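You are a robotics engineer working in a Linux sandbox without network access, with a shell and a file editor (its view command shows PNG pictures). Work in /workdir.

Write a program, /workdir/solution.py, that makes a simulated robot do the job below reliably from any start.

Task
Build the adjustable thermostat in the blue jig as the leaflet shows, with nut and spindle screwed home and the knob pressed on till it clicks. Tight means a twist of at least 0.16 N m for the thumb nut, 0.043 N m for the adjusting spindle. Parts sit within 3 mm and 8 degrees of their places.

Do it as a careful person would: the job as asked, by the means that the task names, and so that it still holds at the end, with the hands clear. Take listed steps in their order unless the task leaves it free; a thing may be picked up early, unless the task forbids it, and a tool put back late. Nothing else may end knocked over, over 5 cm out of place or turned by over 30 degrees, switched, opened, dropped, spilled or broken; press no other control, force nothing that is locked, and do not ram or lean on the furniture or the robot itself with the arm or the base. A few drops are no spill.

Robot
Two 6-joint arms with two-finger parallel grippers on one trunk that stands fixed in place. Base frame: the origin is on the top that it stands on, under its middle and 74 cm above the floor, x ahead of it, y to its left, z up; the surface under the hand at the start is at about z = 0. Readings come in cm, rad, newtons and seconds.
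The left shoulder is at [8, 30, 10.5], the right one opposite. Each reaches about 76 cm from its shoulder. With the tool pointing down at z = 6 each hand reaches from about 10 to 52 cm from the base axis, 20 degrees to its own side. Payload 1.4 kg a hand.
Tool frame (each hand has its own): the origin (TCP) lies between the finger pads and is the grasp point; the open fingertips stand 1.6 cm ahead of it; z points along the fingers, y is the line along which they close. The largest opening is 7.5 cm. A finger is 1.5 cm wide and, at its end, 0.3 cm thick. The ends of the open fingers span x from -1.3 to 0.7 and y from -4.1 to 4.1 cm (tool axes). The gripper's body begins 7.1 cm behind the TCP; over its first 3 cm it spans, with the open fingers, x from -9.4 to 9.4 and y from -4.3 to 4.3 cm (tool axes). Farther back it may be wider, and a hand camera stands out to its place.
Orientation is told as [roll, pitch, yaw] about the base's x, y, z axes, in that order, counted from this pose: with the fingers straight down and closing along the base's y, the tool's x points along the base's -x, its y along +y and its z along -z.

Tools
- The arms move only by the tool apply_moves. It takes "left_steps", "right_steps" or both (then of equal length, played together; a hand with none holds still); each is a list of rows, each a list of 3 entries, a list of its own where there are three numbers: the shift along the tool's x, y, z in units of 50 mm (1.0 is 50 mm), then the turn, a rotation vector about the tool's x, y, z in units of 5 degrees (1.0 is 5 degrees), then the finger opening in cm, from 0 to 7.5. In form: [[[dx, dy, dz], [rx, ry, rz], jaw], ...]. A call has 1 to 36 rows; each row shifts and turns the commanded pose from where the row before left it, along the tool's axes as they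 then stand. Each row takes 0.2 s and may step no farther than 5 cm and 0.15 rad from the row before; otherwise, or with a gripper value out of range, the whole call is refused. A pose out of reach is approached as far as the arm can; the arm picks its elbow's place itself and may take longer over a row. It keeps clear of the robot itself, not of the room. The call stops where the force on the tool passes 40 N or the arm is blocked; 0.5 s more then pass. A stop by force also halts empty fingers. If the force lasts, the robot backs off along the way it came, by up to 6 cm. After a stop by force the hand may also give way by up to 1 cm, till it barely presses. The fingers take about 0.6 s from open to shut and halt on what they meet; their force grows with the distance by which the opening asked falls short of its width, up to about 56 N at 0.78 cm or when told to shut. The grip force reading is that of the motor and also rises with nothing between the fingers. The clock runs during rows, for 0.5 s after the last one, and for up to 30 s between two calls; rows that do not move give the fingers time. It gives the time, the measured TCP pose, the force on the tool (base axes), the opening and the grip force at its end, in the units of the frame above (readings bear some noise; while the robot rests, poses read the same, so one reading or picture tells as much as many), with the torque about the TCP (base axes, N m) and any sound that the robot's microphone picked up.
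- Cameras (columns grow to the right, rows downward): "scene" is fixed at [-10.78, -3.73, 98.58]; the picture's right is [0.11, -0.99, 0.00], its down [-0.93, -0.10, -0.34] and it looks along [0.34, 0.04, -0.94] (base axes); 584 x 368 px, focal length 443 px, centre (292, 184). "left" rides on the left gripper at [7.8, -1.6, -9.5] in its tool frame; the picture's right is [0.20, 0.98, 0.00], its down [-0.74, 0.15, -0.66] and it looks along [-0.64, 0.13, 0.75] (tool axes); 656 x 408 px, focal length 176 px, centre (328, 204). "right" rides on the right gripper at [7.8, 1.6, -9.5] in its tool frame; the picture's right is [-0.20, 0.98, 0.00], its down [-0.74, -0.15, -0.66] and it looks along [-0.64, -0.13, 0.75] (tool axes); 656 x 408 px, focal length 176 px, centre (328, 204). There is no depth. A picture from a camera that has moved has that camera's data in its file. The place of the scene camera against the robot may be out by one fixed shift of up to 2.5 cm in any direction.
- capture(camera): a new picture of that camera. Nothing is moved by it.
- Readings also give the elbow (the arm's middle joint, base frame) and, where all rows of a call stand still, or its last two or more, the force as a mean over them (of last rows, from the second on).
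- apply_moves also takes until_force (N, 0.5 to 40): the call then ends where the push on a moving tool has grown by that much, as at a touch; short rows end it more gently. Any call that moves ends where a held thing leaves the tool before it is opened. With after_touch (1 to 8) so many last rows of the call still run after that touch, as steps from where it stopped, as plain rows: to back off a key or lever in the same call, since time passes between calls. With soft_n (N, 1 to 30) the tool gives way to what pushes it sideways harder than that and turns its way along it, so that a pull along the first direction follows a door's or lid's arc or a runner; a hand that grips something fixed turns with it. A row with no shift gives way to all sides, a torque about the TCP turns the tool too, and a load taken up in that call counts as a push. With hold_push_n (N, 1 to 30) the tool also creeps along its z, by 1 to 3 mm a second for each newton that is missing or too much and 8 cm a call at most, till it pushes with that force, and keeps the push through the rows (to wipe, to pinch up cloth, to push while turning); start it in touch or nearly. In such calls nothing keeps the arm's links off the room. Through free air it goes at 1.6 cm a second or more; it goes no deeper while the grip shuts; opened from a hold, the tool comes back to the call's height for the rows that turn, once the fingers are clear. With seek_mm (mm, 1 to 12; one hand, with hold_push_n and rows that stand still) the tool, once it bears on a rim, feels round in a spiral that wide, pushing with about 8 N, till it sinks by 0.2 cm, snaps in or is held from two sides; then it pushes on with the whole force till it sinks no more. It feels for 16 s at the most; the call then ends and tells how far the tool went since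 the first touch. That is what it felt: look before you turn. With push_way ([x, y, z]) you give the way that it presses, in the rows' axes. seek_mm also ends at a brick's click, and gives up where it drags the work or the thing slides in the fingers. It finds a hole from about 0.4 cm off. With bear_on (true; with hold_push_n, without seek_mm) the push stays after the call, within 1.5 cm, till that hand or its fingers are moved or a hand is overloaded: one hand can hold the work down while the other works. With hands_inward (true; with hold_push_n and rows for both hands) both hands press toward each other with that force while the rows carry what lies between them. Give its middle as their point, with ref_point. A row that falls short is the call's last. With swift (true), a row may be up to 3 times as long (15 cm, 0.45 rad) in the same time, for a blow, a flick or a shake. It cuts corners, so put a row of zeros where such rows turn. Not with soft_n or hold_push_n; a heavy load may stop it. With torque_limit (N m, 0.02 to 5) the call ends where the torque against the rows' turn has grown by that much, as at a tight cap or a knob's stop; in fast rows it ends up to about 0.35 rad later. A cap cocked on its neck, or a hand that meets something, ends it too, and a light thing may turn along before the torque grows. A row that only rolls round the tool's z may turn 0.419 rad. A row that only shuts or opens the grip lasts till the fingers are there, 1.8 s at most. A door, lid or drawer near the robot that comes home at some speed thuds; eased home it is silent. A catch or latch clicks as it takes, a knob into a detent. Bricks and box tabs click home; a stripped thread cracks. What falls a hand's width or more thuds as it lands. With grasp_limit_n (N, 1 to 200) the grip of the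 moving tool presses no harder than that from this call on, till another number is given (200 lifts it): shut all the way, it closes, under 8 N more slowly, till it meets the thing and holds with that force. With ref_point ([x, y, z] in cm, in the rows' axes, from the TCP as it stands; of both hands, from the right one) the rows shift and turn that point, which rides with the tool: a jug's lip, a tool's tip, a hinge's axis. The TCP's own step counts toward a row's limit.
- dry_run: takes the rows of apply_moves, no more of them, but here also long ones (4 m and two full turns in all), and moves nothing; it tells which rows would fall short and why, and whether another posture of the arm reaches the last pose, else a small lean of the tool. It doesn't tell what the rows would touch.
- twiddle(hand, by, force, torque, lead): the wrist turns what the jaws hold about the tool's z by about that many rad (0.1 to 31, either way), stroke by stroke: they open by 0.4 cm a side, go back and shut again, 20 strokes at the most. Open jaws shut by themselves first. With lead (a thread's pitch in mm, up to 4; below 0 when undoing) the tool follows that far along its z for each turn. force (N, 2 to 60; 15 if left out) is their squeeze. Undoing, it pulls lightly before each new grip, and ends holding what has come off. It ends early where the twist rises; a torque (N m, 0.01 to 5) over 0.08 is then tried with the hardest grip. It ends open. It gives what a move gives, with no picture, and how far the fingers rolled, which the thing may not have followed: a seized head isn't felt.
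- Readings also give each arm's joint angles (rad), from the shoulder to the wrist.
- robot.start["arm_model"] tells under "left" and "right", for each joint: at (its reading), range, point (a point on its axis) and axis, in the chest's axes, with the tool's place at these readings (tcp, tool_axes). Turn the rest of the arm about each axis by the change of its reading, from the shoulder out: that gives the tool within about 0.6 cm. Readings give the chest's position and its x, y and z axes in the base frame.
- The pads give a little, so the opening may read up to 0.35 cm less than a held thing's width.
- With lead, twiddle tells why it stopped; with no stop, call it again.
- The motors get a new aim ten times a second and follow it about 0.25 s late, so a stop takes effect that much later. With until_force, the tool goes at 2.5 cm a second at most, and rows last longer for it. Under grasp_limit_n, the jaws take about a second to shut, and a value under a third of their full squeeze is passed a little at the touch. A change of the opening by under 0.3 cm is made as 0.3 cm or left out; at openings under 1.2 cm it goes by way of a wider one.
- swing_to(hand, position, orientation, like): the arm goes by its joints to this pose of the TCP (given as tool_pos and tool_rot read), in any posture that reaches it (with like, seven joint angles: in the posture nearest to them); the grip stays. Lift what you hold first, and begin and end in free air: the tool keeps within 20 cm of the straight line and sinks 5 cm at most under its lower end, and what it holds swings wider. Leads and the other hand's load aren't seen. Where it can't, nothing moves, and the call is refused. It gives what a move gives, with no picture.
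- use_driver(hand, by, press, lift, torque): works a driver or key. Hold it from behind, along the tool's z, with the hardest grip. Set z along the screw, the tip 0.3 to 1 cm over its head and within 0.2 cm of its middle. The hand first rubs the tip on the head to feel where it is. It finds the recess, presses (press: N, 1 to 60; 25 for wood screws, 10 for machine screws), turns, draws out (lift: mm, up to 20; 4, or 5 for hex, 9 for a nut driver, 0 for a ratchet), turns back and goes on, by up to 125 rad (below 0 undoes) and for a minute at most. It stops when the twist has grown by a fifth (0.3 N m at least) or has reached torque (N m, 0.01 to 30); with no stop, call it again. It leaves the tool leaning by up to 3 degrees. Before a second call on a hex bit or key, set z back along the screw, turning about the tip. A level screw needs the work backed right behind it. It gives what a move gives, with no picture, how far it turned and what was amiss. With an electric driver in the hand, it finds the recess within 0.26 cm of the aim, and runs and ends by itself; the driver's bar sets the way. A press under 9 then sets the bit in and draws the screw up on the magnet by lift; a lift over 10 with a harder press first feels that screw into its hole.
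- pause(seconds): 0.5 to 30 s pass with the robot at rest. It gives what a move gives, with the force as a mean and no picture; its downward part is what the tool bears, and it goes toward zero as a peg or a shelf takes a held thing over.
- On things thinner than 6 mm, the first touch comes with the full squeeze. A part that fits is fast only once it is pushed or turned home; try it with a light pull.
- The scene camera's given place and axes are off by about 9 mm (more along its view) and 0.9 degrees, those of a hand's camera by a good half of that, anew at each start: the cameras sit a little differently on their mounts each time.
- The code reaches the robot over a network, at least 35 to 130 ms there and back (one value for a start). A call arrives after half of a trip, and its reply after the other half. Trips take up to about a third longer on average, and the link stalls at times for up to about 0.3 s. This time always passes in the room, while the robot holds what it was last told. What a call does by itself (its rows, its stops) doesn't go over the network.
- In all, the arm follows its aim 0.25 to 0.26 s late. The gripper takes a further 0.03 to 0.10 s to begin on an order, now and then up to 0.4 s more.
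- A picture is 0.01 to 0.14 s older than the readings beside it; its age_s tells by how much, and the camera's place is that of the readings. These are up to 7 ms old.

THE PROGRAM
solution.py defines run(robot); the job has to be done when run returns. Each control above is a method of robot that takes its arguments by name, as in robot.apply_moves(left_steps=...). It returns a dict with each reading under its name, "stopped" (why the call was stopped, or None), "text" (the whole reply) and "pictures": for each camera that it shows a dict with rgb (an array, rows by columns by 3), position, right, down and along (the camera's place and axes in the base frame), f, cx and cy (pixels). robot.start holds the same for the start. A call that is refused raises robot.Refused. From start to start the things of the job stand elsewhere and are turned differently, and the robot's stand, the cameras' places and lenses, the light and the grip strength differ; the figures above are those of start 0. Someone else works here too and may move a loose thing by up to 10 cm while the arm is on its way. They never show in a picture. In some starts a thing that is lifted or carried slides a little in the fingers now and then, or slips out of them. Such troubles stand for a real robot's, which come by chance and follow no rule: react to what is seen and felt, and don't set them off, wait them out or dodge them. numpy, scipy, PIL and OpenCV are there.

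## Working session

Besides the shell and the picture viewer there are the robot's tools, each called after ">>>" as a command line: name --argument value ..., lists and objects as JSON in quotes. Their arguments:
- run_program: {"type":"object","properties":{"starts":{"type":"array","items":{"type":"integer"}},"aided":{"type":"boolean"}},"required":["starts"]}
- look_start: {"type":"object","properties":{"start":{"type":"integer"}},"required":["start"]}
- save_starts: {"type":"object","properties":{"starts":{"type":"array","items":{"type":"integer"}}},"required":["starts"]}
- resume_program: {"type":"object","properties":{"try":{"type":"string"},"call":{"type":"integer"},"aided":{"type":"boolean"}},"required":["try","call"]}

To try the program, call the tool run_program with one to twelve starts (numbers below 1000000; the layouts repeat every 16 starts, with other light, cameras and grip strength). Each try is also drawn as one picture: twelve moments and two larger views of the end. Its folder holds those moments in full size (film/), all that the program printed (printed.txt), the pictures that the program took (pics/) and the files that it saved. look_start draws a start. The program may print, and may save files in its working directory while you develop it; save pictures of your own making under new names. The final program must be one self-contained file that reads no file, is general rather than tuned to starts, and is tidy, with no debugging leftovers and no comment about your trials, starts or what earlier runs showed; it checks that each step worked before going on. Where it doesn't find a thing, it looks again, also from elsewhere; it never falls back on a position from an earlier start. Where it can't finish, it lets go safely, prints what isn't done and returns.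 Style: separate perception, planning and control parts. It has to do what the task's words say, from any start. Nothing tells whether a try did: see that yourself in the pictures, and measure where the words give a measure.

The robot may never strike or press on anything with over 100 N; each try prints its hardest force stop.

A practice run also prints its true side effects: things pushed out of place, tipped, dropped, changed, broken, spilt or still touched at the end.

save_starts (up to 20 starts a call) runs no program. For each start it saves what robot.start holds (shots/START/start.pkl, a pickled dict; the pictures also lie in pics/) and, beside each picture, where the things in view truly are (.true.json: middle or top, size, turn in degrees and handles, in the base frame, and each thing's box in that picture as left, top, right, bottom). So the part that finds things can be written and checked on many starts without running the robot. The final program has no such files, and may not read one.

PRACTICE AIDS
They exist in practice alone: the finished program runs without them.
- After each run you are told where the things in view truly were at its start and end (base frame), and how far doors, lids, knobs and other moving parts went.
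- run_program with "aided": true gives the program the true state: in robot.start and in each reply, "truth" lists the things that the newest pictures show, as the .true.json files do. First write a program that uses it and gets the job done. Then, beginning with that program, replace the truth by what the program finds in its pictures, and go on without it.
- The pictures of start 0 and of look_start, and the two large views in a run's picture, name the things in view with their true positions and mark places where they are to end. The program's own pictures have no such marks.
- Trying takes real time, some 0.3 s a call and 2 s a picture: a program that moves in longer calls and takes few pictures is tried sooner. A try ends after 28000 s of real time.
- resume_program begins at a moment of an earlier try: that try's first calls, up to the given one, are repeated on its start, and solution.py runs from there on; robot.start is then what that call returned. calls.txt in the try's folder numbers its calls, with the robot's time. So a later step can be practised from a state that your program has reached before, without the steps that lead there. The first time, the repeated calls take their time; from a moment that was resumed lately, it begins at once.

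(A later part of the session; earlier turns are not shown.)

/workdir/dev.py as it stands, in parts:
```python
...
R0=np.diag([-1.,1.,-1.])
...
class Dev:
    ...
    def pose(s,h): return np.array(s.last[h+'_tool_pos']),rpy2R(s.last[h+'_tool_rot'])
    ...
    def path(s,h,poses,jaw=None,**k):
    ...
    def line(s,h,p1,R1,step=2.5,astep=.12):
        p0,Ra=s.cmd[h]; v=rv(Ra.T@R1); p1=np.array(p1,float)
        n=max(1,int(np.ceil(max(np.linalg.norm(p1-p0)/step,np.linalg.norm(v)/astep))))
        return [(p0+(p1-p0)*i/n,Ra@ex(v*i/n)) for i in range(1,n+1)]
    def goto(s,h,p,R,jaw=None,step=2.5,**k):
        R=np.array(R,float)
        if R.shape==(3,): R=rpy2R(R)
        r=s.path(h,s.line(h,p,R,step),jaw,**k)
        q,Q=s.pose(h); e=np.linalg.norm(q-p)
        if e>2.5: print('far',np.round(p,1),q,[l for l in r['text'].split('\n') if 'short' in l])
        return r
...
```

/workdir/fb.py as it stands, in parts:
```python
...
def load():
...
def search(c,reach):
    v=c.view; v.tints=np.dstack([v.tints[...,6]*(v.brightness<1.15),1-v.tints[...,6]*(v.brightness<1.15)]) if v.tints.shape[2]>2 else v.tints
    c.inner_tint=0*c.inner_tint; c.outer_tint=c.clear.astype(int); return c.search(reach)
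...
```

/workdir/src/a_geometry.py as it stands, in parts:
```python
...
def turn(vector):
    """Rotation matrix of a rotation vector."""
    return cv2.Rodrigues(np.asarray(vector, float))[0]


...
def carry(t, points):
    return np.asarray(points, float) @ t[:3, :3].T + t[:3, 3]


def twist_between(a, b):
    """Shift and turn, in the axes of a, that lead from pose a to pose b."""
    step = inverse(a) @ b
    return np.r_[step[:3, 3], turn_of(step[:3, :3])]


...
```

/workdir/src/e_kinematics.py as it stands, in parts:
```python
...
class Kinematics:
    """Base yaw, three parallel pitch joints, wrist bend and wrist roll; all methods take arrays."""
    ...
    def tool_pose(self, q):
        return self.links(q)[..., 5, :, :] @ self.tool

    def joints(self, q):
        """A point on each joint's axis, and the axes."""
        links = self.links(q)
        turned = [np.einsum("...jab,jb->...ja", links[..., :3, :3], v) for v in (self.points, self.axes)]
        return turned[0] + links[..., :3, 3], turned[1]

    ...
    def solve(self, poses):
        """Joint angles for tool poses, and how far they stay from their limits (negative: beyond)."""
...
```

>>> run_program --starts '[0,5]' --aided true

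```text
start 0: the program ran to its end; ended at 504 s after 355 calls; force stops 0; side effects: none; picture: runs/009_start0/film.png
truly, at the start (base frame, cm): thermostat bracket middle [39.5, 21.9, 2.1], turned 18.0 degrees; bimetal strip middle [25.4, 30.6, 1.8], turned -95.0 degrees; ceramic push pin middle [41.7, 2.5, 0.7], turned 40.0 degrees; ceramic spacer middle [31.2, -9.3, 1.9], turned -90.0 degrees; copper contact blade middle [30.6, 30.4, 1.6], turned -86.0 degrees; ceramic spacer middle [25.5, -8.9, 2.7], turned -93.0 degrees; brass contact blade middle [35.0, 31.1, 1.4], turned -91.0 degrees; ceramic spacer middle [25.5, -13.4, 2.7], turned -90.0 degrees; steel bridge middle [39.8, 31.7, 1.8], turned -88.0 degrees; washer middle [34.1, -5.9, 1.7], turned -85.0 degrees; red stop ring middle [30.3, -13.4, 2.6], turned -90.0 degrees; thumb nut middle [30.7, 19.0, 0.6], turned -135.0 degrees; adjusting spindle middle [37.9, 6.4, 0.9], turned 70.0 degrees; black knob middle [15.3, -11.0, 0.9], turned -88.0 degrees; stiff-lead thermostat middle [37.6, -31.2, 4.7], turned -84.0 degrees; stiff-lead thermostat middle [37.6, -37.3, 4.7], turned -103.0 degrees
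truly, at the end (base frame, cm): thermostat bracket middle [38.6, 13.9, 2.1], turned 15.0 degrees; bimetal strip middle [25.4, 30.6, 1.8], turned -95.0 degrees; ceramic push pin middle [41.7, 2.5, 0.7], turned 40.0 degrees; ceramic spacer middle [31.2, -9.3, 1.9], turned -90.0 degrees; copper contact blade middle [30.6, 30.4, 1.6], turned -86.0 degrees; ceramic spacer middle [25.5, -8.9, 2.7], turned -93.0 degrees; brass contact blade middle [35.0, 31.1, 1.4], turned -91.0 degrees; ceramic spacer middle [25.5, -13.4, 2.7], turned -90.0 degrees; steel bridge middle [39.8, 31.7, 1.8], turned -88.0 degrees; washer middle [34.1, -5.9, 1.7], turned -85.0 degrees; red stop ring middle [30.3, -13.4, 2.6], turned -90.0 degrees; thumb nut middle [30.7, 19.0, 0.6], turned -135.0 degrees; adjusting spindle middle [37.9, 6.4, 0.9], turned 70.0 degrees; black knob middle [15.3, -11.0, 0.9], turned -88.0 degrees; stiff-lead thermostat middle [31.4, -31.1, 4.7], turned -77.0 degrees; stiff-lead thermostat middle [25.2, -31.0, 4.7], turned -94.0 degrees
swing left [ -7.9  14.   -4.3   7.5 -13.9  12. ] [-6.  15.6 -5.9  9.3 -9.2 11. ] 0.36 0.8
swing right [ -7.6  -9.4  -6.    7.1 -13.7 -19.6] [ -6.7  -7.5  -8.1   9.4 -13.8 -15.7] 0.28 0.8
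swing left [-3.2 -9.8 14.8 -7.2 -3.8 11.8] [-1.4 -8.6 13.7 -5.7 -2.8 11.6] 0.39 0.8
swing right [-0.1 22.4  3.8 25.4 -6.2 -7.8] [-1.1 20.5  4.3 12.8 -5.9 -6.5] 0.32 0.8
swing left [-10.8   5.8   8.4 -14.4  16.6   5.2] [ -4.5   5.7   8.4 -10.6  13.    4.5] 0.39 0.8
swing right [  5.8   5.   -5.7  -9.  -18.7  10. ] [  4.4   5.3  -6.5  -7.4 -13.4   9.4] 0.31 0.8
swing left [-18.7  -8.1  20.6 -21.6  19.1  -3.8] [ -7.5  -7.4  19.2 -12.6  10.3  -3.6] 0.33 0.8
swing right [ 11.1 -13.9 -10.    6.6   2.8   8. ] [  7.8 -13.4  -8.6   4.7   2.8   5.7] 0.4 0.7
swing left [-18.9  32.6  15.1  -9.2   5.9 -19.5] [ -5.3  18.3  17.   -9.3   4.4 -12.1] 0.3 0.8
swing right [ 2.4 14.8  4.9 11.4 -3.7 16.2] [ 1.4 11.4  8.8  6.5 -3.1 12.2] 0.39 0.8
swing left [  9.7  -5.1   9.   14.4  -2.1 -10.3] [  6.9  -3.5   7.8  10.5  -2.1 -10.1] 0.29 0.8
swing right [-21.2 -13.4 -13.8  26.5 -10.3  -2.2] [ -7.6 -11.3 -14.3  17.6  -9.1  -2.6] 0.3 0.8
swing left [-8.  16.   3.4 -2.7 -0.3 30.1] [-7.2 15.3  3.4 -1.5 -0.8 12.8] 0.36 0.8
swing right [-0.7 18.2  9.1  8.  16.8 -5.8] [-0.5 17.9  7.8  8.  14.3 -5.5] 0.29 0.8
swing left [-5.4  4.7  6.   6.8 11.6 -0.3] [-2.8  5.3  4.9  8.4  9.9  0.3] 0.28 0.8
swing right [  4.4 -15.1  20.4  -1.6 -26.8 -23.4] [  2.2 -13.6  19.1  -1.5 -16.5 -16.8] 0.29 0.8
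swing left [-14.3  -1.1  21.6  -0.1  -5.8   7.7] [-8.1  0.7 16.2  0.7 -5.2  6.9] 0.31 0.8
swing right [-7.9 14.2 13.  -9.5 18.4  4.2] [-7.1 13.2 12.9 -8.3 11.2  2.9] 0.3 0.8
swing left [ -4.9  -0.3  21.8 -22.1 -19.4  15.1] [ -4.    2.   13.3  -8.5 -15.9   9. ] 0.32 0.8
swing right [-14.4  28.5   2.4  -2.9   0.8  13.4] [-3.  23.3  4.7 -4.4  1.3 13.9] 0.35 0.8
swing left [ -7.5   4.9   1.1   6.1 -19.6 -13.6] [ -4.1   4.3   1.4   5.5 -13.  -10.2] 0.33 0.8
swing right [ -2.6  27.6   6.2 -22.6  -1.3  11.4] [ 0.3 23.9  7.  -8.5 -0.3 11.2] 0.35 0.8

start 5: the program ran to its end; ended at 522 s after 355 calls; force stops 0; side effects: none; picture: runs/009_start5/film.png
truly, at the start (base frame, cm): thermostat bracket middle [43.5, -3.5, 2.1], turned -86.0 degrees; bimetal strip middle [25.2, 20.7, 1.8], turned -91.0 degrees; ceramic spacer middle [25.5, -14.6, 2.7], turned -90.0 degrees; copper contact blade middle [29.8, 21.0, 1.6], turned -90.0 degrees; ceramic spacer middle [27.8, -18.7, 1.9], turned -96.0 degrees; brass contact blade middle [34.4, 20.9, 1.4], turned -92.0 degrees; ceramic spacer middle [34.8, -23.2, 1.9], turned -52.0 degrees; steel bridge middle [38.5, 21.3, 1.8], turned -84.0 degrees; washer middle [33.9, -18.7, 1.7], turned -76.0 degrees; red stop ring middle [30.3, -23.4, 2.6], turned -90.0 degrees; thumb nut middle [22.9, 10.3, 0.6], turned 13.0 degrees; adjusting spindle middle [39.3, 9.8, 0.9], turned -35.0 degrees; black knob middle [34.6, -4.3, 0.9], turned 62.0 degrees; stiff-lead thermostat middle [37.6, -41.2, 4.7], turned -84.0 degrees; stiff-lead thermostat middle [31.4, -41.1, 4.7], turned -77.0 degrees; stiff-lead thermostat middle [37.6, -47.3, 4.7], turned -103.0 degrees
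truly, at the end (base frame, cm): thermostat bracket middle [43.5, -3.5, 2.1], turned -86.0 degrees; bimetal strip middle [25.2, 20.7, 1.8], turned -91.0 degrees; ceramic push pin middle [23.4, -7.0, 0.7], turned -73.0 degrees; square ceramic tube middle [30.2, 14.0, 1.0], turned 121.0 degrees; ceramic spacer middle [25.5, -14.6, 2.7], turned -90.0 degrees; copper contact blade middle [29.8, 21.0, 1.6], turned -90.0 degrees; ceramic spacer middle [27.8, -18.7, 1.9], turned -96.0 degrees; brass contact blade middle [34.4, 20.9, 1.4], turned -92.0 degrees; ceramic spacer middle [34.8, -23.2, 1.9], turned -52.0 degrees; steel bridge middle [38.5, 21.3, 1.8], turned -84.0 degrees; washer middle [33.9, -18.7, 1.7], turned -76.0 degrees; red stop ring middle [30.3, -23.4, 2.6], turned -90.0 degrees; thumb nut middle [22.9, 10.3, 0.6], turned 13.0 degrees; adjusting spindle middle [39.3, 9.8, 0.9], turned -35.0 degrees; black knob middle [34.6, -4.3, 0.9], turned 62.0 degrees; stiff-lead thermostat middle [31.4, -41.1, 4.7], turned -77.0 degrees
swing left [ -5.3  23.6 -12.2  11.9 -12.5  18.7] [ -5.2  21.7 -10.3   5.9 -13.7   4.7] 0.4 0.9
swing right [ -6.2 -11.5   1.7   3.5 -10.2  -9.1] [ -5.9 -11.3   1.4   3.5 -10.2  -8.9] 0.32 0.8
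swing left [  3.1  29.3 -10.7   5.4   7.1  14.3] [  2.8  22.9 -12.    5.    6.6  13.9] 0.41 0.9
swing right [  5.7  12.3  18.2   2.8  -8.8 -11.6] [ 2.8  9.6 19.3  1.1 -6.8 -9.4] 0.33 0.8
swing left [-22.7   3.1  11.3 -22.6  19.7   2.2] [-4.7  5.1  8.1 -9.5 10.8  1.3] 0.38 0.9
swing right [  9.4  10.2 -13.  -16.5 -20.9   2.5] [  5.7   9.9 -12.2  -9.6 -11.3   2.8] 0.31 0.8
swing left [ -1.   12.5  31.8 -21.8   4.1  -1.9] [  0.2  11.5  15.1 -10.5   4.7  -0.7] 0.33 0.9
swing right [  0.9  -1.4   2.  -16.    3.7  -4.2] [ 0.6 -2.9  4.8 -7.8  3.7 -4.4] 0.4 0.8
swing left [ -3.6  18.7   7.2 -12.8   9.1 -20.5] [ -2.9  18.5   4.5  -6.1   5.4 -13.8] 0.32 0.9
swing right [ -7.5  17.8  25.9   6.2 -13.3  10.8] [-4.6 14.6 13.2  3.  -9.4 11.1] 0.31 0.8
swing left [  5.8 -11.7   4.8  25.7  -6.9   8.8] [  2.4 -11.2   5.4   9.5  -5.9   8.4] 0.31 0.9
swing right [  3.6   6.8  -5.1   3.6 -22.  -11.3] [  2.    6.5  -5.8   3.2 -10.7  -8. ] 0.31 0.8
swing left [ -8.9  24.2 -13.5   2.3  -0.1  27.1] [ -8.1  23.4 -13.3   4.   -1.6  11.9] 0.32 1.0
swing right [-24.8   4.5  11.4   9.4  23.    3.3] [-6.2  4.7 10.3  9.6 12.7  2.7] 0.31 0.8
swing left [-6.7 -8.3  1.3 10.1 11.6  1.3] [-2.9 -9.   2.6  5.6 10.3  0.1] 0.3 0.8
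swing right [ -5.   -6.   -0.1  20.4 -16.9 -15. ] [ -2.3  -5.7  -0.6  13.9 -10.6 -11.3] 0.32 0.9
swing left [ -3.7  10.3   7.    8.5 -10.7  14.3] [-1.7  9.2  7.2  6.4 -7.8 11.3] 0.31 0.8
swing right [  5.5 -10.6  30.5  -6.5  11.6   3.5] [  2.8 -10.7  19.9  -7.1  10.6   3.8] 0.39 0.9
swing left [  9.8   2.1   3.4 -11.1  -9.7   3.8] [ 3.2  2.6  2.1 -6.8 -9.7  3.2] 0.48 0.8
swing right [ 3.2 34.  11.4 11.2 12.6 24.7] [ 3.3 21.6  8.6  9.2 12.4 19.1] 0.42 0.8
swing left [  8.5  -3.5   2.4   1.8 -18.9 -16.6] [  6.6  -3.6   3.4   1.7 -11.1  -8.4] 0.43 0.8
swing right [ -2.6  20.9   5.    0.5 -10.4 -12.8] [  0.1  21.2   2.7   3.   -6.  -11. ] 0.36 0.9
```

```bash
cd /workdir && ls -la --time-style=full-iso runs/009_start0/pulse.pkl runs/009_start5/pulse.pkl runs/009_start0/solution.py && cat > /tmp/t.py <<'E'
import pickle,numpy as np,cv2
holds=[1,2,3,6,12]
im=np.full((5*300,6*320,3),255,'u1')
cols={('0','left'):(255,0,0),('0','right'):(0,150,0),('5','left'):(0,0,255),('5','right'):(200,0,200)}
for r,hd in enumerate(holds):
  for j in range(6):
    cx,cy=j*320+160,r*300+150; sx=2.5 if j==1 else 3.5
    for k in range(-3,4): cv2.line(im,(cx-155,cy+k*40),(cx+155,cy+k*40),(220,220,220) if k else (0,0,0))
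    for k in range(-6,7):
        if abs(k*10*sx)<160: cv2.line(im,(int(cx+k*10*sx),cy-145),(int(cx+k*10*sx),cy+145),(220,220,220) if k else (0,0,0))
    cv2.putText(im,f'J{j+1} hold{hd}',(cx-150,cy-130),0,.6,(0,0,0))
    for s in '05':
      for h,k,hold,A,rest,d in pickle.load(open(f'runs/009_start{s}/pulse.pkl','rb')):
        if hold==hd: cv2.circle(im,(int(cx+A[j]*1e3*sx),int(cy-np.clip(d[j]*4e3,-148,148))),2,cols[s,h],-1)
cv2.imwrite('v/a.png',im)
E
python3 /tmp/t.py
```

```text
-rw-r--r-- 1 agent agent 160679 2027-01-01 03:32:07.210376574 +0000 runs/009_start0/pulse.pkl
-rw-r--r-- 1 agent agent   1901 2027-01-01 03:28:55.046430310 +0000 runs/009_start0/solution.py
-rw-r--r-- 1 agent agent 160679 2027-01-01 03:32:14.026376862 +0000 runs/009_start5/pulse.pkl
```

View /workdir/v/a.png

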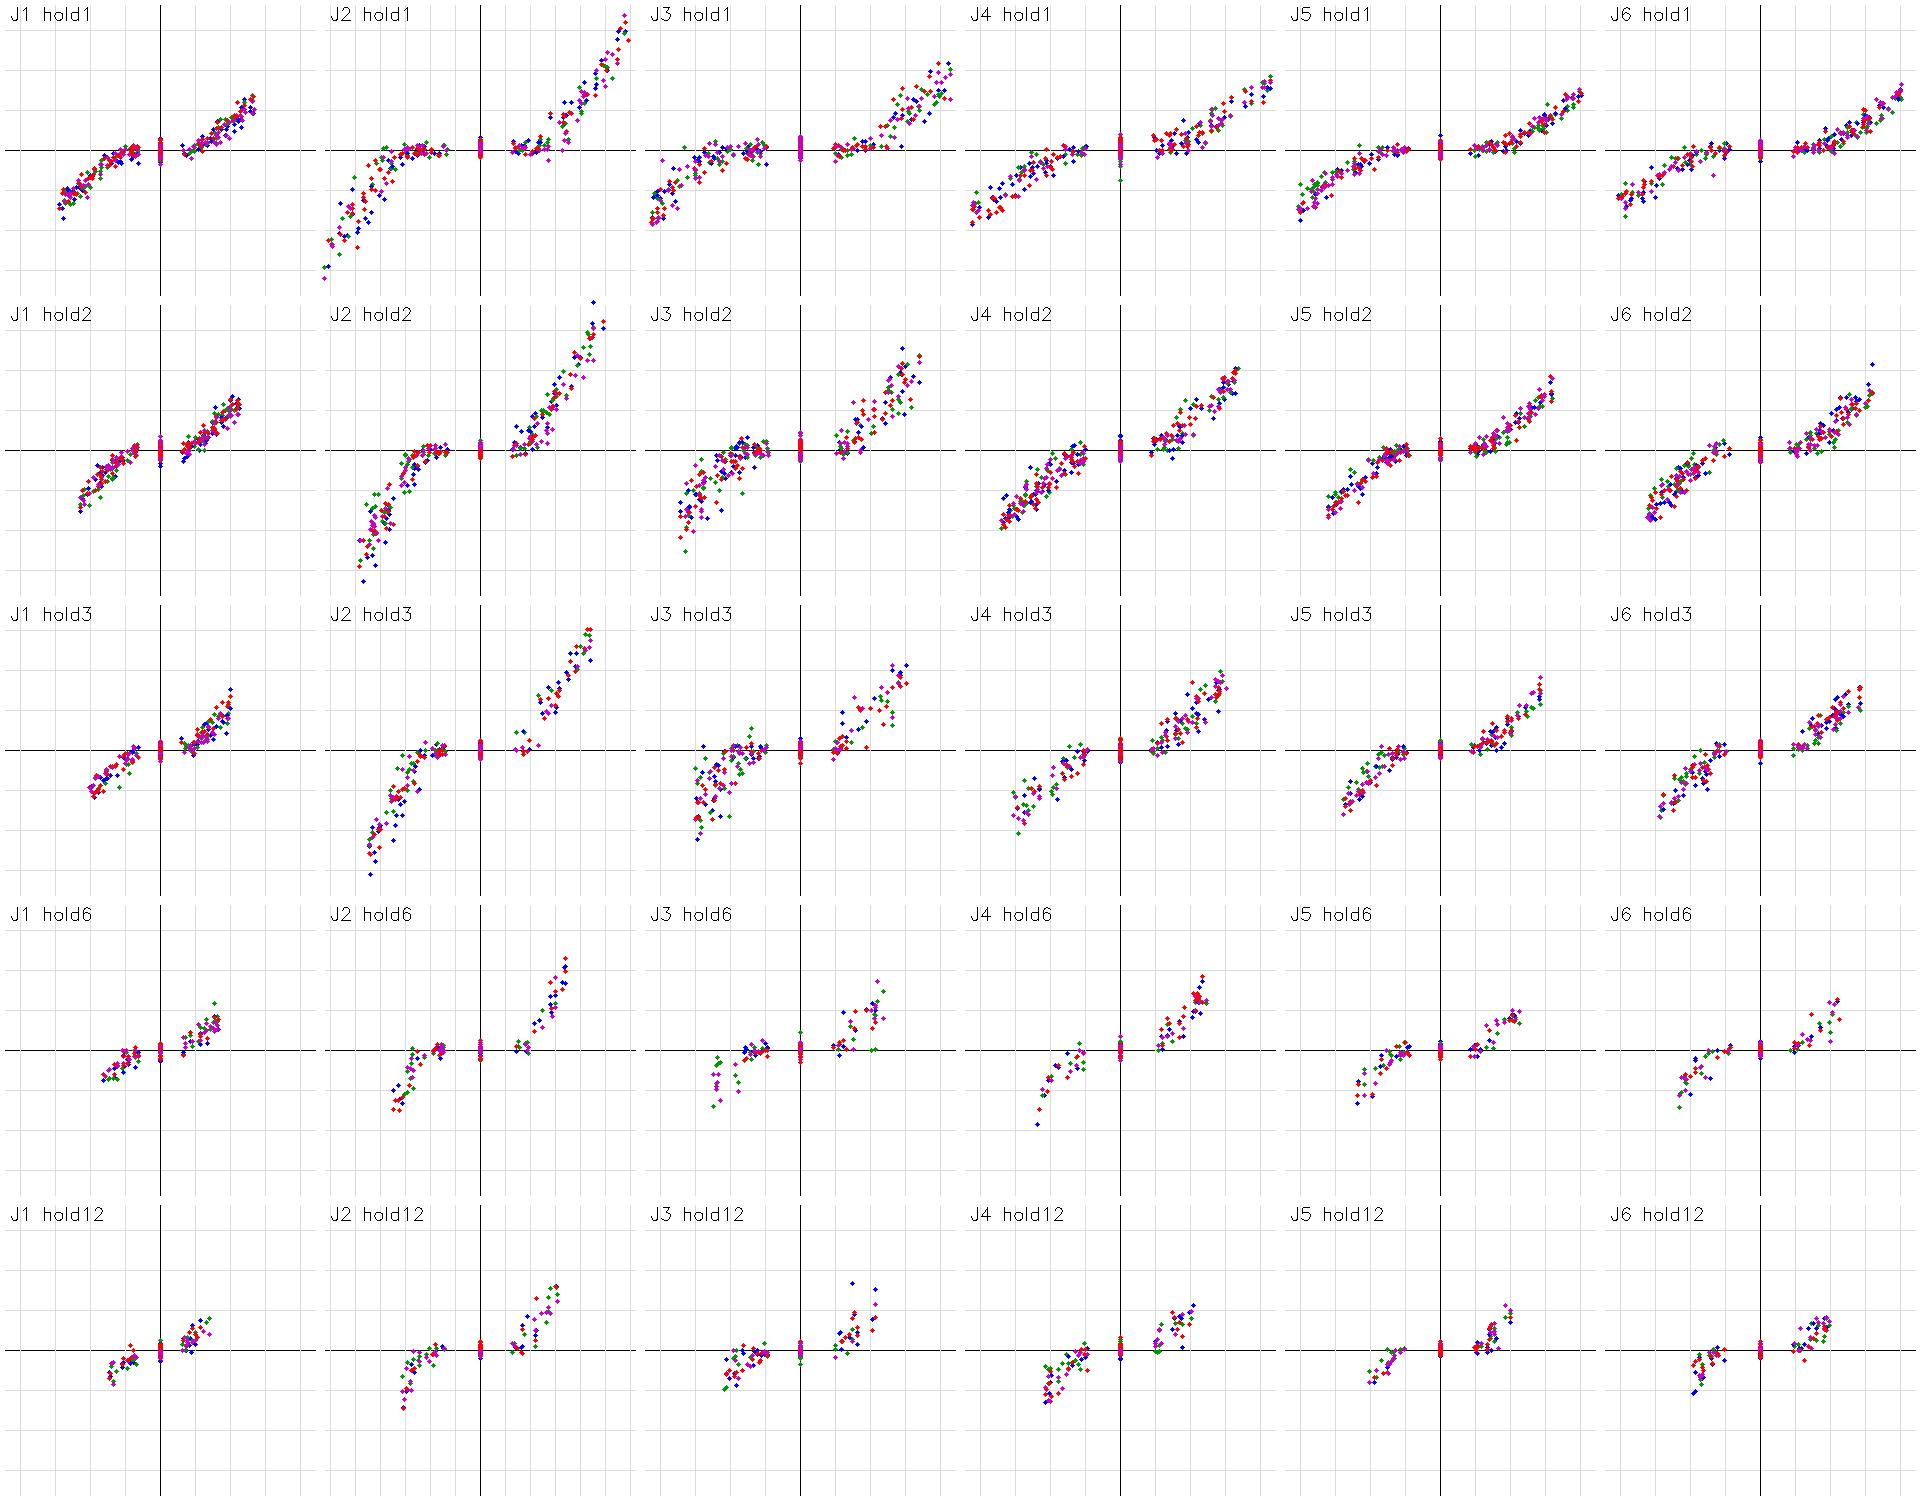

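```bash
cd /workdir && cat > /tmp/t.py <<'E'
import pickle,numpy as np
from scipy.optimize import least_squares
np.set_printoptions(precision=2,suppress=True,linewidth=200)
L=[(s,)+x for s in '05' for x in pickle.load(open(f'runs/009_start{s}/pulse.pkl','rb'))]
for hd in (1,2,3,6):
  A=np.array([l[4] for l in L if l[3]==hd])*1e3; d=np.array([l[6] for l in L if l[3]==hd])*1e3; g=np.array([l[0]+l[1] for l in L if l[3]==hd])
  print('hold',hd)
  for j in range(6):
    def f(x,A): a=A-x[1]; return np.sign(a)*x[2]*np.logaddexp(0,(np.abs(a)-x[0])/2)*2
    x=least_squares(lambda x:f(x,A[:,j])-d[:,j],[15,0,.7]).x; r=d[:,j]-f(x,A[:,j]); mv=np.abs(f(x,A[:,j]))>2
    c=np.linalg.lstsq(A[mv],r[mv],rcond=None)[0]
    per=[least_squares(lambda y:f([y[0],y[1],x[2]],A[g==k,j])-d[g==k,j],[15,0]).x for k in sorted(set(g))]
    print(' J',j+1,'thr,centre,gain',x,'rms moved %.1f idle %.1f'%(r[mv].std(),r[A[:,j]==0].std()),'after cross %.1f'%(r[mv]-A[mv]@c).std(),c,np.array(per).T.round(1).tolist())
E
python3 /tmp/t.py
```

```text
hold 1
 J 1 thr,centre,gain [10.95  0.35  0.76] rms moved 1.5 idle 1.1 after cross 1.5 [ 0.   -0.   -0.    0.    0.01 -0.01] [[11.1, 10.4, 10.5, 11.7], [0.8, 0.2, -0.5, 0.8]]
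 J 2 thr,centre,gain [29.45 -2.85  0.89] rms moved 3.4 idle 1.0 after cross 3.2 [-0.05 -0.    0.03 -0.03  0.01  0.01] [[27.8, 30.8, 29.3, 30.1], [-2.4, -3.4, -3.3, -2.5]]
 J 3 thr,centre,gain [21.4  -2.27  0.79] rms moved 3.1 idle 1.2 after cross 3.0 [ 0.01 -0.01 -0.   -0.    0.02  0.  ] [[22.3, 22.1, 19.8, 21.4], [-2.5, -2.3, -2.6, -1.7]]
 J 4 thr,centre,gain [15.18 -0.28  0.59] rms moved 2.1 idle 1.4 after cross 2.1 [-0.03  0.01  0.   -0.   -0.    0.  ] [[15.1, 16.9, 14.1, 15.7], [0.1, -2.0, 0.2, -0.5]]
 J 5 thr,centre,gain [18.02 -0.1   0.61] rms moved 1.6 idle 1.0 after cross 1.6 [-0.    0.    0.    0.   -0.    0.01] [[17.4, 19.9, 17.1, 16.9], [0.9, -0.9, 0.6, -0.6]]
 J 6 thr,centre,gain [17.66  0.31  0.6 ] rms moved 1.7 idle 1.0 after cross 1.7 [-0.   -0.   -0.   -0.01  0.   -0.  ] [[16.4, 18.9, 17.8, 17.5], [0.6, 0.7, -0.4, 0.1]]
hold 2
 J 1 thr,centre,gain [9.28 0.3  0.92] rms moved 1.6 idle 1.2 after cross 1.6 [ 0.   -0.    0.01  0.   -0.01 -0.  ] [[9.4, 8.5, 9.3, 9.9], [0.3, 0.6, -0.2, 0.5]]
 J 2 thr,centre,gain [20.9  -2.51  1.06] rms moved 3.3 idle 1.0 after cross 3.3 [-0.04 -0.    0.02 -0.01  0.01 -0.  ] [[18.9, 21.2, 20.7, 22.5], [-1.9, -3.6, -2.6, -2.0]]
 J 3 thr,centre,gain [14.98 -2.47  0.98] rms moved 3.8 idle 1.3 after cross 3.7 [ 0.01  0.02 -0.    0.02 -0.01 -0.01] [[15.1, 15.9, 14.4, 14.6], [-2.3, -2.4, -2.3, -2.8]]
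 J 4 thr,centre,gain [11.12 -0.3   0.79] rms moved 2.3 idle 1.3 after cross 2.2 [ 0.02  0.    0.02 -0.    0.01  0.01] [[11.4, 11.4, 9.9, 11.9], [0.0, -0.6, -0.6, -0.1]]
 J 5 thr,centre,gain [13.65  0.    0.82] rms moved 1.8 idle 0.9 after cross 1.8 [-0.03  0.    0.01  0.01 -0.   -0.  ] [[13.4, 15.4, 13.1, 12.8], [-0.0, -0.3, 0.6, -0.1]]
 J 6 thr,centre,gain [13.26  0.15  0.8 ] rms moved 2.3 idle 1.1 after cross 2.2 [ 0.01 -0.01  0.    0.02 -0.02 -0.  ] [[11.8, 15.2, 13.2, 13.3], [-0.3, 0.3, 0.2, 0.6]]
hold 3
 J 1 thr,centre,gain [8.04 0.43 0.87] rms moved 1.8 idle 1.2 after cross 1.7 [ 0.   -0.01 -0.01  0.    0.02 -0.01] [[8.1, 7.6, 7.2, 9.3], [0.8, 0.8, -0.3, 0.4]]
 J 2 thr,centre,gain [19.6  -2.18  1.07] rms moved 3.2 idle 1.0 after cross 3.1 [ 0.03 -0.   -0.02 -0.03  0.   -0.04] [[18.3, 19.9, 19.5, 21.1], [-1.0, -4.0, -2.2, -1.9]]
 J 3 thr,centre,gain [13.15 -2.46  0.96] rms moved 4.4 idle 1.1 after cross 4.1 [-0.02  0.03  0.    0.08 -0.03  0.03] [[12.0, 14.8, 13.5, 12.4], [-3.3, -1.7, -1.6, -3.1]]
 J 4 thr,centre,gain [ 9.67 -0.19  0.79] rms moved 2.7 idle 1.2 after cross 2.7 [ 0.   -0.01  0.01  0.   -0.   -0.01] [[10.0, 10.2, 8.9, 9.5], [-0.2, -0.3, -0.0, 0.0]]
 J 5 thr,centre,gain [13.13  0.12  0.94] rms moved 2.0 idle 0.9 after cross 1.9 [-0.04 -0.01  0.01  0.01  0.   -0.02] [[12.9, 14.5, 12.3, 12.5], [0.6, -0.1, 0.5, -0.2]]
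 J 6 thr,centre,gain [10.81 -0.11  0.79] rms moved 2.2 idle 1.0 after cross 2.2 [ 0.02 -0.01  0.    0.02  0.01  0.  ] [[9.6, 12.4, 10.1, 11.1], [0.3, 0.3, -0.6, -0.0]]
hold 6
 J 1 thr,centre,gain [6.45 0.12 0.73] rms moved 1.6 idle 1.2 after cross 1.5 [ 0.01  0.01 -0.03  0.01 -0.   -0.03] [[6.7, 5.4, 6.9, 7.3], [1.5, 0.2, -0.3, -0.4]]
 J 2 thr,centre,gain [21.42 -2.06  1.3 ] rms moved 2.6 idle 1.0 after cross 2.5 [ 0.   -0.    0.02  0.02 -0.08 -0.  ] [[21.7, 21.5, 20.7, 22.2], [-2.4, -2.0, -2.0, -1.8]]
 J 3 thr,centre,gain [11.33 -2.07  0.75] rms moved 3.7 idle 1.2 after cross 3.3 [-0.04 -0.02  0.03  0.09 -0.04  0.1 ] [[14.1, 12.9, 11.0, 10.2], [-6.4, -1.4, -1.6, -1.9]]
 J 4 thr,centre,gain [11.3  -0.46  1.07] rms moved 2.3 idle 1.3 after cross 2.1 [ 0.01  0.01  0.01 -0.    0.05 -0.06] [[11.6, 11.7, 10.7, 11.6], [-0.3, -0.2, -0.8, -0.1]]
 J 5 thr,centre,gain [12.04 -0.09  0.92] rms moved 2.0 idle 0.9 after cross 1.9 [ 0.01 -0.02 -0.02 -0.01  0.    0.02] [[11.7, 13.4, 11.8, 11.4], [0.2, -0.2, 0.1, -0.4]]
 J 6 thr,centre,gain [12.06 -0.6   0.96] rms moved 2.4 idle 1.0 after cross 2.1 [-0.01 -0.01 -0.07  0.04  0.01 -0.01] [[11.7, 12.2, 12.2, 12.0], [-0.7, -0.2, -1.2, -0.6]]
```

```bash
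cd /workdir
cat > solution.py <<'E'
import sys; sys.path[:0]=['/workdir','/workdir/src']
from dev import *
from e_kinematics import *
np.set_printoptions(precision=2,suppress=True,linewidth=200)
def run(robot):
    H=('left','right'); D=Dev(robot); K={h:Kinematics(robot.start['arm_model'][h],np.array([0.02,0,10.5])) for h in H}
    rng=np.random.default_rng(0)
    D.goto('right',[36,-29,15],[0,0,0],jaw=2.0); D.goto('right',[28,-2,10],[0,0,0],jaw=2.0); D.goto('left',[30,26,12],[0,0,0],jaw=2.0)
    robot.capture(camera='scene')
    def dry(h,T):
        t=twist_between(pose(*D.cmd[h]),T); return robot.dry_run(**{h+'_steps':[[(t[:3]/5).tolist(),(np.degrees(t[3:])/5).tolist(),2.0]]})
    for p in ([28,20,10],[28,8,10],[2,9,2],[70,20,5]):
        r=dry('left',pose(p,R0)); print({k:v for k,v in r.items() if k!='truth'})
    log=[]
    for other in ([28,-2,10,0,0,0],[28,0,8,0,0,1.5],[28,0,8,0,0,-1.0],[28,-30,14,0,0,0]):
        D.goto('right',other[:3],other[3:]); qo=K['right'].solve(pose(*D.pose('right')))[0]; n=0
        while n<(110 if other[1]>-20 else 200):
            p=np.array([28,0,9])+[rng.uniform(-16,12),rng.uniform(4,22),rng.uniform(-4,8)] if other[1]>-20 else np.array([rng.uniform(-2,22),rng.uniform(-12,28),rng.uniform(1.8,8)])
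            T=pose(p,turn([rng.normal()*.3,rng.normal()*.3,0])@turn([0,0,rng.uniform(-2.8,1.5)])@R0); q,m=K['left'].solve(T)
            if m<.05: continue
            n+=1; r=dry('left',T); log.append((q,qo,r['text']))
    pickle.dump((log,robot.start['arm_model']),open('dry.pkl','wb'))
E
```

```text
(no output)
```

>>> run_program --starts '[5]' --aided true

```text
start 5: the program ran to its end; ended at 83 s after 542 calls; force stops 0; side effects: none; picture: runs/010_start5/film.png
truly, at the start (base frame, cm): thermostat bracket middle [43.5, -3.5, 2.1], turned -86.0 degrees; bimetal strip middle [25.2, 20.7, 1.8], turned -91.0 degrees; ceramic spacer middle [25.5, -14.6, 2.7], turned -90.0 degrees; copper contact blade middle [29.8, 21.0, 1.6], turned -90.0 degrees; ceramic spacer middle [27.8, -18.7, 1.9], turned -96.0 degrees; brass contact blade middle [34.4, 20.9, 1.4], turned -92.0 degrees; ceramic spacer middle [34.8, -23.2, 1.9], turned -52.0 degrees; steel bridge middle [38.5, 21.3, 1.8], turned -84.0 degrees; washer middle [33.9, -18.7, 1.7], turned -76.0 degrees; red stop ring middle [30.3, -23.4, 2.6], turned -90.0 degrees; thumb nut middle [22.9, 10.3, 0.6], turned 13.0 degrees; adjusting spindle middle [39.3, 9.8, 0.9], turned -35.0 degrees; black knob middle [34.6, -4.3, 0.9], turned 62.0 degrees; stiff-lead thermostat middle [37.6, -41.2, 4.7], turned -84.0 degrees; stiff-lead thermostat middle [31.4, -41.1, 4.7], turned -77.0 degrees; stiff-lead thermostat middle [37.6, -47.3, 4.7], turned -103.0 degrees
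truly, at the end (base frame, cm): thermostat bracket middle [43.5, -3.5, 2.1], turned -86.0 degrees; bimetal strip middle [25.2, 20.7, 1.8], turned -91.0 degrees; ceramic push pin middle [23.4, -7.0, 0.7], turned -73.0 degrees; ceramic spacer middle [25.5, -14.6, 2.7], turned -90.0 degrees; copper contact blade middle [29.8, 21.0, 1.6], turned -90.0 degrees; ceramic spacer middle [27.8, -18.7, 1.9], turned -96.0 degrees; brass contact blade middle [34.4, 20.9, 1.4], turned -92.0 degrees; ceramic spacer middle [34.8, -23.2, 1.9], turned -52.0 degrees; steel bridge middle [38.5, 21.3, 1.8], turned -84.0 degrees; washer middle [33.9, -18.7, 1.7], turned -76.0 degrees; red stop ring middle [30.3, -23.4, 2.6], turned -90.0 degrees; thumb nut middle [22.9, 10.3, 0.6], turned 13.0 degrees; adjusting spindle middle [39.3, 9.8, 0.9], turned -35.0 degrees; black knob middle [34.6, -4.3, 0.9], turned 62.0 degrees; stiff-lead thermostat middle [25.2, -41.0, 4.7], turned -94.0 degrees; stiff-lead thermostat middle [31.4, -41.1, 4.7], turned -77.0 degrees
{'stopped': None, 'text': 'every row is in reach', 'every row is in reach': '', 'pictures': {}}
{'stopped': None, 'text': 'left hand would fall short: row 1 (row 1: the arm would meet the other arm; short by 4.9 cm and 0.0 rad; no clear posture reaches the last pose from here; it does with the tool turned by [-0.192, 0.192, 0.0] rad about the base axes)', 'left hand would fall short': 'row 1 (row 1: the arm would meet the other arm; short by 4.9 cm and 0.0 rad; no clear posture reaches the last pose from here; it does with the tool turned by [-0.192, 0.192, 0.0] rad about the base axes)', 'pictures': {}}
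{'stopped': None, 'text': 'every row is in reach', 'every row is in reach': '', 'pictures': {}}
{'stopped': None, 'text': 'left hand would fall short: row 1 (row 1: joint 4 at its end (1 is at the shoulder); short by 22.6 cm and 0.0 rad; no clear posture reaches the last pose from here)', 'left hand would fall short': 'row 1 (row 1: joint 4 at its end (1 is at the shoulder); short by 22.6 cm and 0.0 rad; no clear posture reaches the last pose from here)', 'pictures': {}}
```

```bash
cd /workdir && cat > /tmp/t.py <<'E'
import sys; sys.path[:0]=['/workdir/src','/workdir']
from e_kinematics import *
import pickle,re,collections
log,model=pickle.load(open('runs/010_start5/dry.pkl','rb'))
K={h:Kinematics(model[h],np.array([0.02,0,10.5])) for h in model}
why=[(re.search(r'row 1: ([^;]*);',t) or [0,'ok'])[1] for q,qo,t in log]
print(collections.Counter(why)); 
for w in set(why): print([t for (q,qo,t),x in zip(log,why) if x==w][:2])
print(collections.Counter([('no clear' in t) for q,qo,t in log if 'short' in t]))
for (q,qo,t),w in list(zip(log,why))[330:]:
    T=K['left'].tool_pose(q)
    if w!='ok': print(w[-12:],T[:3,3].round(0),'wrist',K['left'].joints(q)[0][5].round(0),'cam',carry(T,[7.8,0,-9.5]).round(0),'far',carry(T,[-9,0,-8]).round(0),q.round(1))
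E
python3 /tmp/t.py | cut -c1-420 | head -70; ls runs/010_start5/pics runs/010_start5/film
```

```text
Counter({'ok': 289, 'the arm would meet the other arm': 144, "the arm would meet the robot's body": 97})
['left hand would fall short: row 1 (row 1: the arm would meet the other arm; short by 5.5 cm and 0.122 rad; no clear posture reaches the last pose from here; it does with the tool turned by [-0.454, 0.227, -0.122] rad about the base axes)', 'left hand would fall short: row 1 (row 1: the arm would meet the other arm; short by 3.9 cm and 0.087 rad; no clear posture reaches the last pose from here; it does with the too
["left hand would fall short: row 1 (row 1: the arm would meet the robot's body; short by 5.4 cm and 0.611 rad; no clear posture reaches the last pose from here; it does with the tool turned by [0.07, 0.244, 0.017] rad about the base axes)", "left hand would fall short: row 1 (row 1: the arm would meet the robot's body; short by 4.5 cm and 0.262 rad; no clear posture reaches the last pose from here; it does with the 
['every row is in reach', 'every row is in reach']
Counter({True: 208, False: 33})
robot's body [ 3. -5.  7.] wrist [ 4. -1. 20.] cam [-6. -1. 13.] far [10. -3. 17.] [1.7 0.  2.  0.7 1.8 1.4]
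robot's body [-1.  9.  3.] wrist [ 5.  1. 13.] cam [ 1. 13. 14.] far [ 4. -1.  6.] [1.6 0.3 2.  1.1 1.2 0.2]
robot's body [11. -3.  6.] wrist [ 8.  2. 19.] cam [-1. -3. 11.] far [15.  2. 16.] [ 1.6 -0.1  2.2  0.6  2.1  1.7]
robot's body [0. 8. 6.] wrist [-4.  6. 19.] cam [ 6. 13. 16.] far [-7.  3. 14.] [ 2.  -0.   2.1  1.   1.7 -0.5]
robot's body [ 7. 20.  3.] wrist [ 7. 14. 15.] cam [13. 25. 12.] far [ 4. 11. 10.] [ 1.5 -0.3  2.5  1.1  1.4 -0.6]
robot's body [8. 3. 3.] wrist [ 6. -2. 15.] cam [15.  6. 12.] far [ 1. -4. 10.] [ 1.6  0.3  1.8  1.1  1.4 -0.9]
robot's body [ 9. 26.  3.] wrist [ 9. 23. 16.] cam [12. 34. 11.] far [ 6. 18. 11.] [ 1.2 -0.9  2.7  1.3  1.4 -0.7]
robot's body [ 5. -5.  7.] wrist [-2. -6. 18.] cam [ 7.  3. 15.] far [ -3. -10.  14.] [ 1.8  0.3  1.8  0.9  2.  -0.4]
robot's body [14. 22.  3.] wrist [ 9. 14. 12.] cam [18. 24. 14.] far [ 7. 14.  6.] [ 1.4 -0.1  2.5  1.1  1.8 -0.8]
robot's body [5. 6. 8.] wrist [-4.  2. 17.] cam [ 4. 12. 18.] far [-4. -1. 11.] [ 2.   0.3  1.9  1.2  2.1 -0.2]
robot's body [4. 7. 7.] wrist [ 2.  7. 21.] cam [11. 14. 16.] far [-2.  3. 17.] [ 1.7 -0.2  2.2  1.   1.5 -0.7]
robot's body [ 1. 19.  5.] wrist [ 5. 10. 15.] cam [-7. 14. 13.] far [10. 13. 11.] [1.6 0.1 2.3 1.4 1.5 1.5]
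robot's body [4. 4. 5.] wrist [ 7. -5. 15.] cam [ 3.  7. 17.] far [ 8. -7.  9.] [1.5 0.5 1.6 1.4 1.5 0.3]
robot's body [ 4. 18.  6.] wrist [-1. 11. 16.] cam [-6. 22. 11.] far [ 4.  9. 13.] [2.  0.1 2.2 1.4 2.  1.3]
robot's body [ 5. -1.  7.] wrist [ 0.  1. 19.] cam [12.  4. 16.] far [-4. -2. 15.] [ 1.8  0.   2.   0.8  1.7 -1. ]
robot's body [20. 20.  4.] wrist [18. 16. 17.] cam [13. 26. 12.] far [22. 12. 13.] [ 0.9 -0.4  2.5  0.8  1.9 -0.1]
robot's body [11. 14.  6.] wrist [ 7. 19. 18.] cam [ 7. 26.  7.] far [ 9. 13. 18.] [ 1.6 -1.1  2.8  0.7  1.9  0.1]
robot's body [ 4. 14.  8.] wrist [ 6. 15. 21.] cam [ 9. 24. 13.] far [ 3.  9. 19.] [ 1.5 -0.6  2.5  1.   1.3 -0.4]
robot's body [13. 22.  3.] wrist [11. 21. 16.] cam [18. 30. 11.] far [ 7. 17. 12.] [ 1.  -0.8  2.7  1.1  1.4 -1.2]
robot's body [ 4. -4.  7.] wrist [ 7. -6. 20.] cam [-4. -2. 16.] far [12. -8. 15.] [1.5 0.4 1.6 1.2 1.6 1.2]
robot's body [-1. 20.  5.] wrist [ 4. 17. 18.] cam [-5. 25. 16.] far [ 7. 14. 12.] [ 1.7 -0.5  2.5  1.2  1.4  0.9]
robot's body [ 4. 27.  5.] wrist [ 7. 25. 18.] cam [-0. 34. 13.] far [10. 20. 13.] [ 1.4 -1.   2.7  1.4  1.5  0.4]
robot's body [ 9. 25.  2.] wrist [20. 23. 10.] cam [12. 33. 11.] far [19. 18.  5.] [ 0.4  0.1  2.5  1.2  1.2 -0.7]
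robot's body [ 4. 19.  5.] wrist [-2. 16. 17.] cam [ 8. 24. 16.] far [-4. 13. 12.] [ 2.1 -0.3  2.4  1.2  1.7 -0.3]
robot's body [7. 8. 2.] wrist [ 9.  2. 14.] cam [10. 14. 12.] far [ 7. -2.  8.] [ 1.4  0.2  2.1  1.   1.4 -0.3]
robot's body [ 1. -8.  4.] wrist [-3. -7. 17.] cam [ 7. -1. 11.] far [ -6. -12.  13.] [ 1.8  0.4  1.8  0.7  1.6 -0.7]
robot's body [14. 21.  4.] wrist [13. 30. 15.] cam [12. 17. 15.] far [14. 32.  9.] [-0.1 -0.9  2.8  1.2  1.2  1.3]
robot's body [ 0. -6.  8.] wrist [ -4. -10.  20.] cam [ 6. -3. 18.] far [ -8. -12.  15.] [ 1.8  0.7  1.2  1.5  1.6 -0.8]
robot's body [ 8. 20.  5.] wrist [ 3. 19. 17.] cam [14. 24. 14.] far [-0. 17. 12.] [ 1.9 -0.7  2.6  1.2  1.7 -0.8]
robot's body [ 4. 23.  6.] wrist [ 9. 20. 19.] cam [ 2. 30. 16.] far [10. 15. 14.] [ 1.3 -0.7  2.5  1.3  1.4  0.2]
robot's body [ 5. 24.  8.] wrist [ 5. 27. 21.] cam [ 3. 35. 12.] far [ 7. 21. 19.] [ 2.1 -1.3  2.6  1.4  1.9  0.7]
robot's body [ 8. 25.  8.] wrist [ 7. 19. 20.] cam [ 9. 31. 18.] far [ 6. 15. 14.] [ 1.5 -0.6  2.5  1.4  1.6 -0.2]
robot's body [3. 6. 6.] wrist [ 8.  1. 18.] cam [ 5. 13. 16.] far [ 7. -3. 13.] [1.5 0.2 2.  1.1 1.2 0. ]
robot's body [ 8. 26.  2.] wrist [18. 25. 12.] cam [ 6. 20. 12.] far [19. 29.  7.] [ 0.4 -0.2  2.6  1.2  1.6  0.9]
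robot's body [1. 1. 4.] wrist [ 1. -8. 14.] cam [ 6.  3. 15.] far [ -2. -10.   8.] [ 1.7  0.7  1.4  1.5  1.4 -0.4]
robot's body [ 3. 12.  2.] wrist [-6. 14. 12.] cam [ 3. 22.  9.] far [-6.  8.  8.] [ 2.3 -0.1  2.5  0.8  2.3  0.2]
robot's body [-1.  5.  3.] wrist [ 8.  5. 14.] cam [-2. 12. 13.] far [9. 1. 9.] [ 1.4 -0.1  2.4  0.6  1.1  0.8]
robot's body [ 1. 22.  5.] wrist [-1. 16. 17.] cam [ 4. 27. 16.] far [-3. 13. 11.] [ 2.  -0.3  2.4  1.2  1.5  0. ]
robot's body [ 8. 18.  6.] wrist [ 7. 20. 20.] cam [14. 26. 13.] far [ 3. 15. 17.] [ 1.5 -0.9  2.6  1.1  1.4 -0.9]
robot's body [-1. 21.  7.] wrist [ 1. 18. 20.] cam [ 1. 30. 15.] far [ 0. 13. 16.] [ 1.9 -0.7  2.5  1.1  1.5  0.3]
robot's body [ 8. -4.  4.] wrist [ 11. -10.  16.] cam [ 2. -1. 14.] far [ 15. -12.  11.] [1.4 0.6 1.4 1.3 1.6 0.7]
robot's body [ 4. -5.  5.] wrist [ 2. -4. 18.] cam [ 3.  6. 11.] far [  2. -10.  15.] [1.7 0.2 2.  0.6 1.8 0.1]
robot's body [4. 4. 6.] wrist [12.  6. 16.] cam [ 1.  1. 17.] far [14.  8. 10.] [1.3 0.1 2.2 1.1 1.2 1.7]
robot's body [-1.  2.  5.] wrist [-6.  1. 18.] cam [ 5.  7. 15.] far [-10.  -1.  13.] [ 2.   0.2  1.9  1.   1.7 -0.7]
robot's body [ 9. 23.  2.] wrist [13. 33. 11.] cam [ 6. 23. 14.] far [14. 33.  4.] [-0.5 -0.4  2.8  1.2  1.2  0.4]
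robot's body [11.  1.  6.] wrist [11.  5. 19.] cam [ 0.  2. 13.] far [17.  5. 16.] [ 1.4 -0.1  2.2  0.8  1.8  1.6]
robot's body [11. -1.  3.] wrist [ 3. -2. 15.] cam [14.  4. 14.] far [ 1. -5.  9.] [ 1.7  0.2  2.   0.8  1.9 -0.9]
robot's body [12. 25.  2.] wrist [17. 30. 14.] cam [ 5. 29. 12.] far [21. 28.  9.] [-0.2 -0.5  2.7  1.1  1.1 -0.2]
robot's body [16. 27.  2.] wrist [16. 27. 16.] cam [ 6. 25.  9.] far [22. 28. 12.] [ 0.4 -0.8  2.7  1.   1.8  0.5]
robot's body [ 3. -3.  7.] wrist [ 3. -5. 20.] cam [12.  1. 14.] far [-2. -7. 16.] [ 1.6  0.3  1.7  1.1  1.3 -1. ]
robot's body [5. 2. 2.] wrist [12.  1. 14.] cam [ 1.  7. 13.] far [14. -2.  8.] [1.4 0.2 2.1 0.8 1.3 0.8]
robot's body [2. 4. 6.] wrist [ 2.  2. 20.] cam [ 9. 11. 14.] far [-2. -2. 16.] [ 1.7  0.   2.1  0.9  1.4 -0.6]
robot's body [ 6. 27.  3.] wrist [15. 30. 12.] cam [ 4. 26. 15.] far [17. 32.  6.] [-0.1 -0.4  2.7  1.3  1.5  0.3]
robot's body [17. 28.  3.] wrist [13. 26. 17.] cam [22. 35. 13.] far [10. 22. 12.] [ 0.5 -0.9  2.7  1.2  1.5 -1.8]
robot's body [10. 22.  2.] wrist [13. 17. 15.] cam [ 5. 27. 12.] far [16. 14.  9.] [ 1.1 -0.4  2.6  1.1  1.7  0.3]
robot's body [12. 27.  6.] wrist [13. 20. 18.] cam [ 9. 32. 17.] far [15. 17. 12.] [ 1.  -0.5  2.5  1.3  1.7 -0.2]
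robot's body [ 3. 17.  2.] wrist [ 6. 18. 16.] cam [-5. 22. 10.] far [10. 15. 12.] [ 1.6 -0.7  2.7  0.9  1.7  1.2]
robot's body [18. 26.  2.] wrist [15. 27. 16.] cam [ 8. 32.  7.] far [21. 24. 13.] [ 0.2 -1.   2.8  0.9  1.4 -0.3]
robot's body [ 9. 23.  7.] wrist [ 3. 23. 19.] cam [15. 28. 17.] far [-0. 20. 14.] [ 2.  -0.9  2.6  1.4  1.8 -0.7]
robot's body [ 6. 19.  2.] wrist [13. 26. 12.] cam [ 7. 15. 14.] far [13. 28.  6.] [ 0.4 -0.6  2.8  1.2  1.2  1.4]
robot's body [1. 1. 4.] wrist [ 9. -2. 14.] cam [-3. -6. 13.] far [12.  2.  9.] [1.4 0.5 1.8 1.4 1.3 1.8]
robot's body [6. 6. 6.] wrist [-1.  2. 16.] cam [ 5. 12. 16.] far [-1. -2. 10.] [ 1.9  0.2  2.   1.2  2.  -0.2]
robot's body [18. 21.  2.] wrist [14. 18. 15.] cam [13. 29. 10.] far [17. 13. 11.] [ 1.1 -0.6  2.7  0.8  1.9 -0.3]
robot's body [ 6. 22.  7.] wrist [13. 26. 18.] cam [ 1. 29. 16.] far [16. 22. 14.] [ 0.4 -0.8  2.6  1.4  1.1 -0.1]
robot's body [-0. 23.  6.] wrist [-6. 19. 18.] cam [-7. 31. 12.] far [-2. 15. 15.] [ 2.5 -0.3  2.4  1.4  1.9  1.3]
runs/010_start5/film:
00_0s.png
01_6s.png
02_11s.png
03_16s.png
04_28s.png
05_33s.png
06_46s.png
07_51s.png
08_63s.png
09_68s.png
10_78s.png
11_83s.png

runs/010_start5/pics:
000_left.json
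000_left.png
000_right.json
000_right.png
000_scene.json
000_scene.png
005_scene.json
005_scene.png
```

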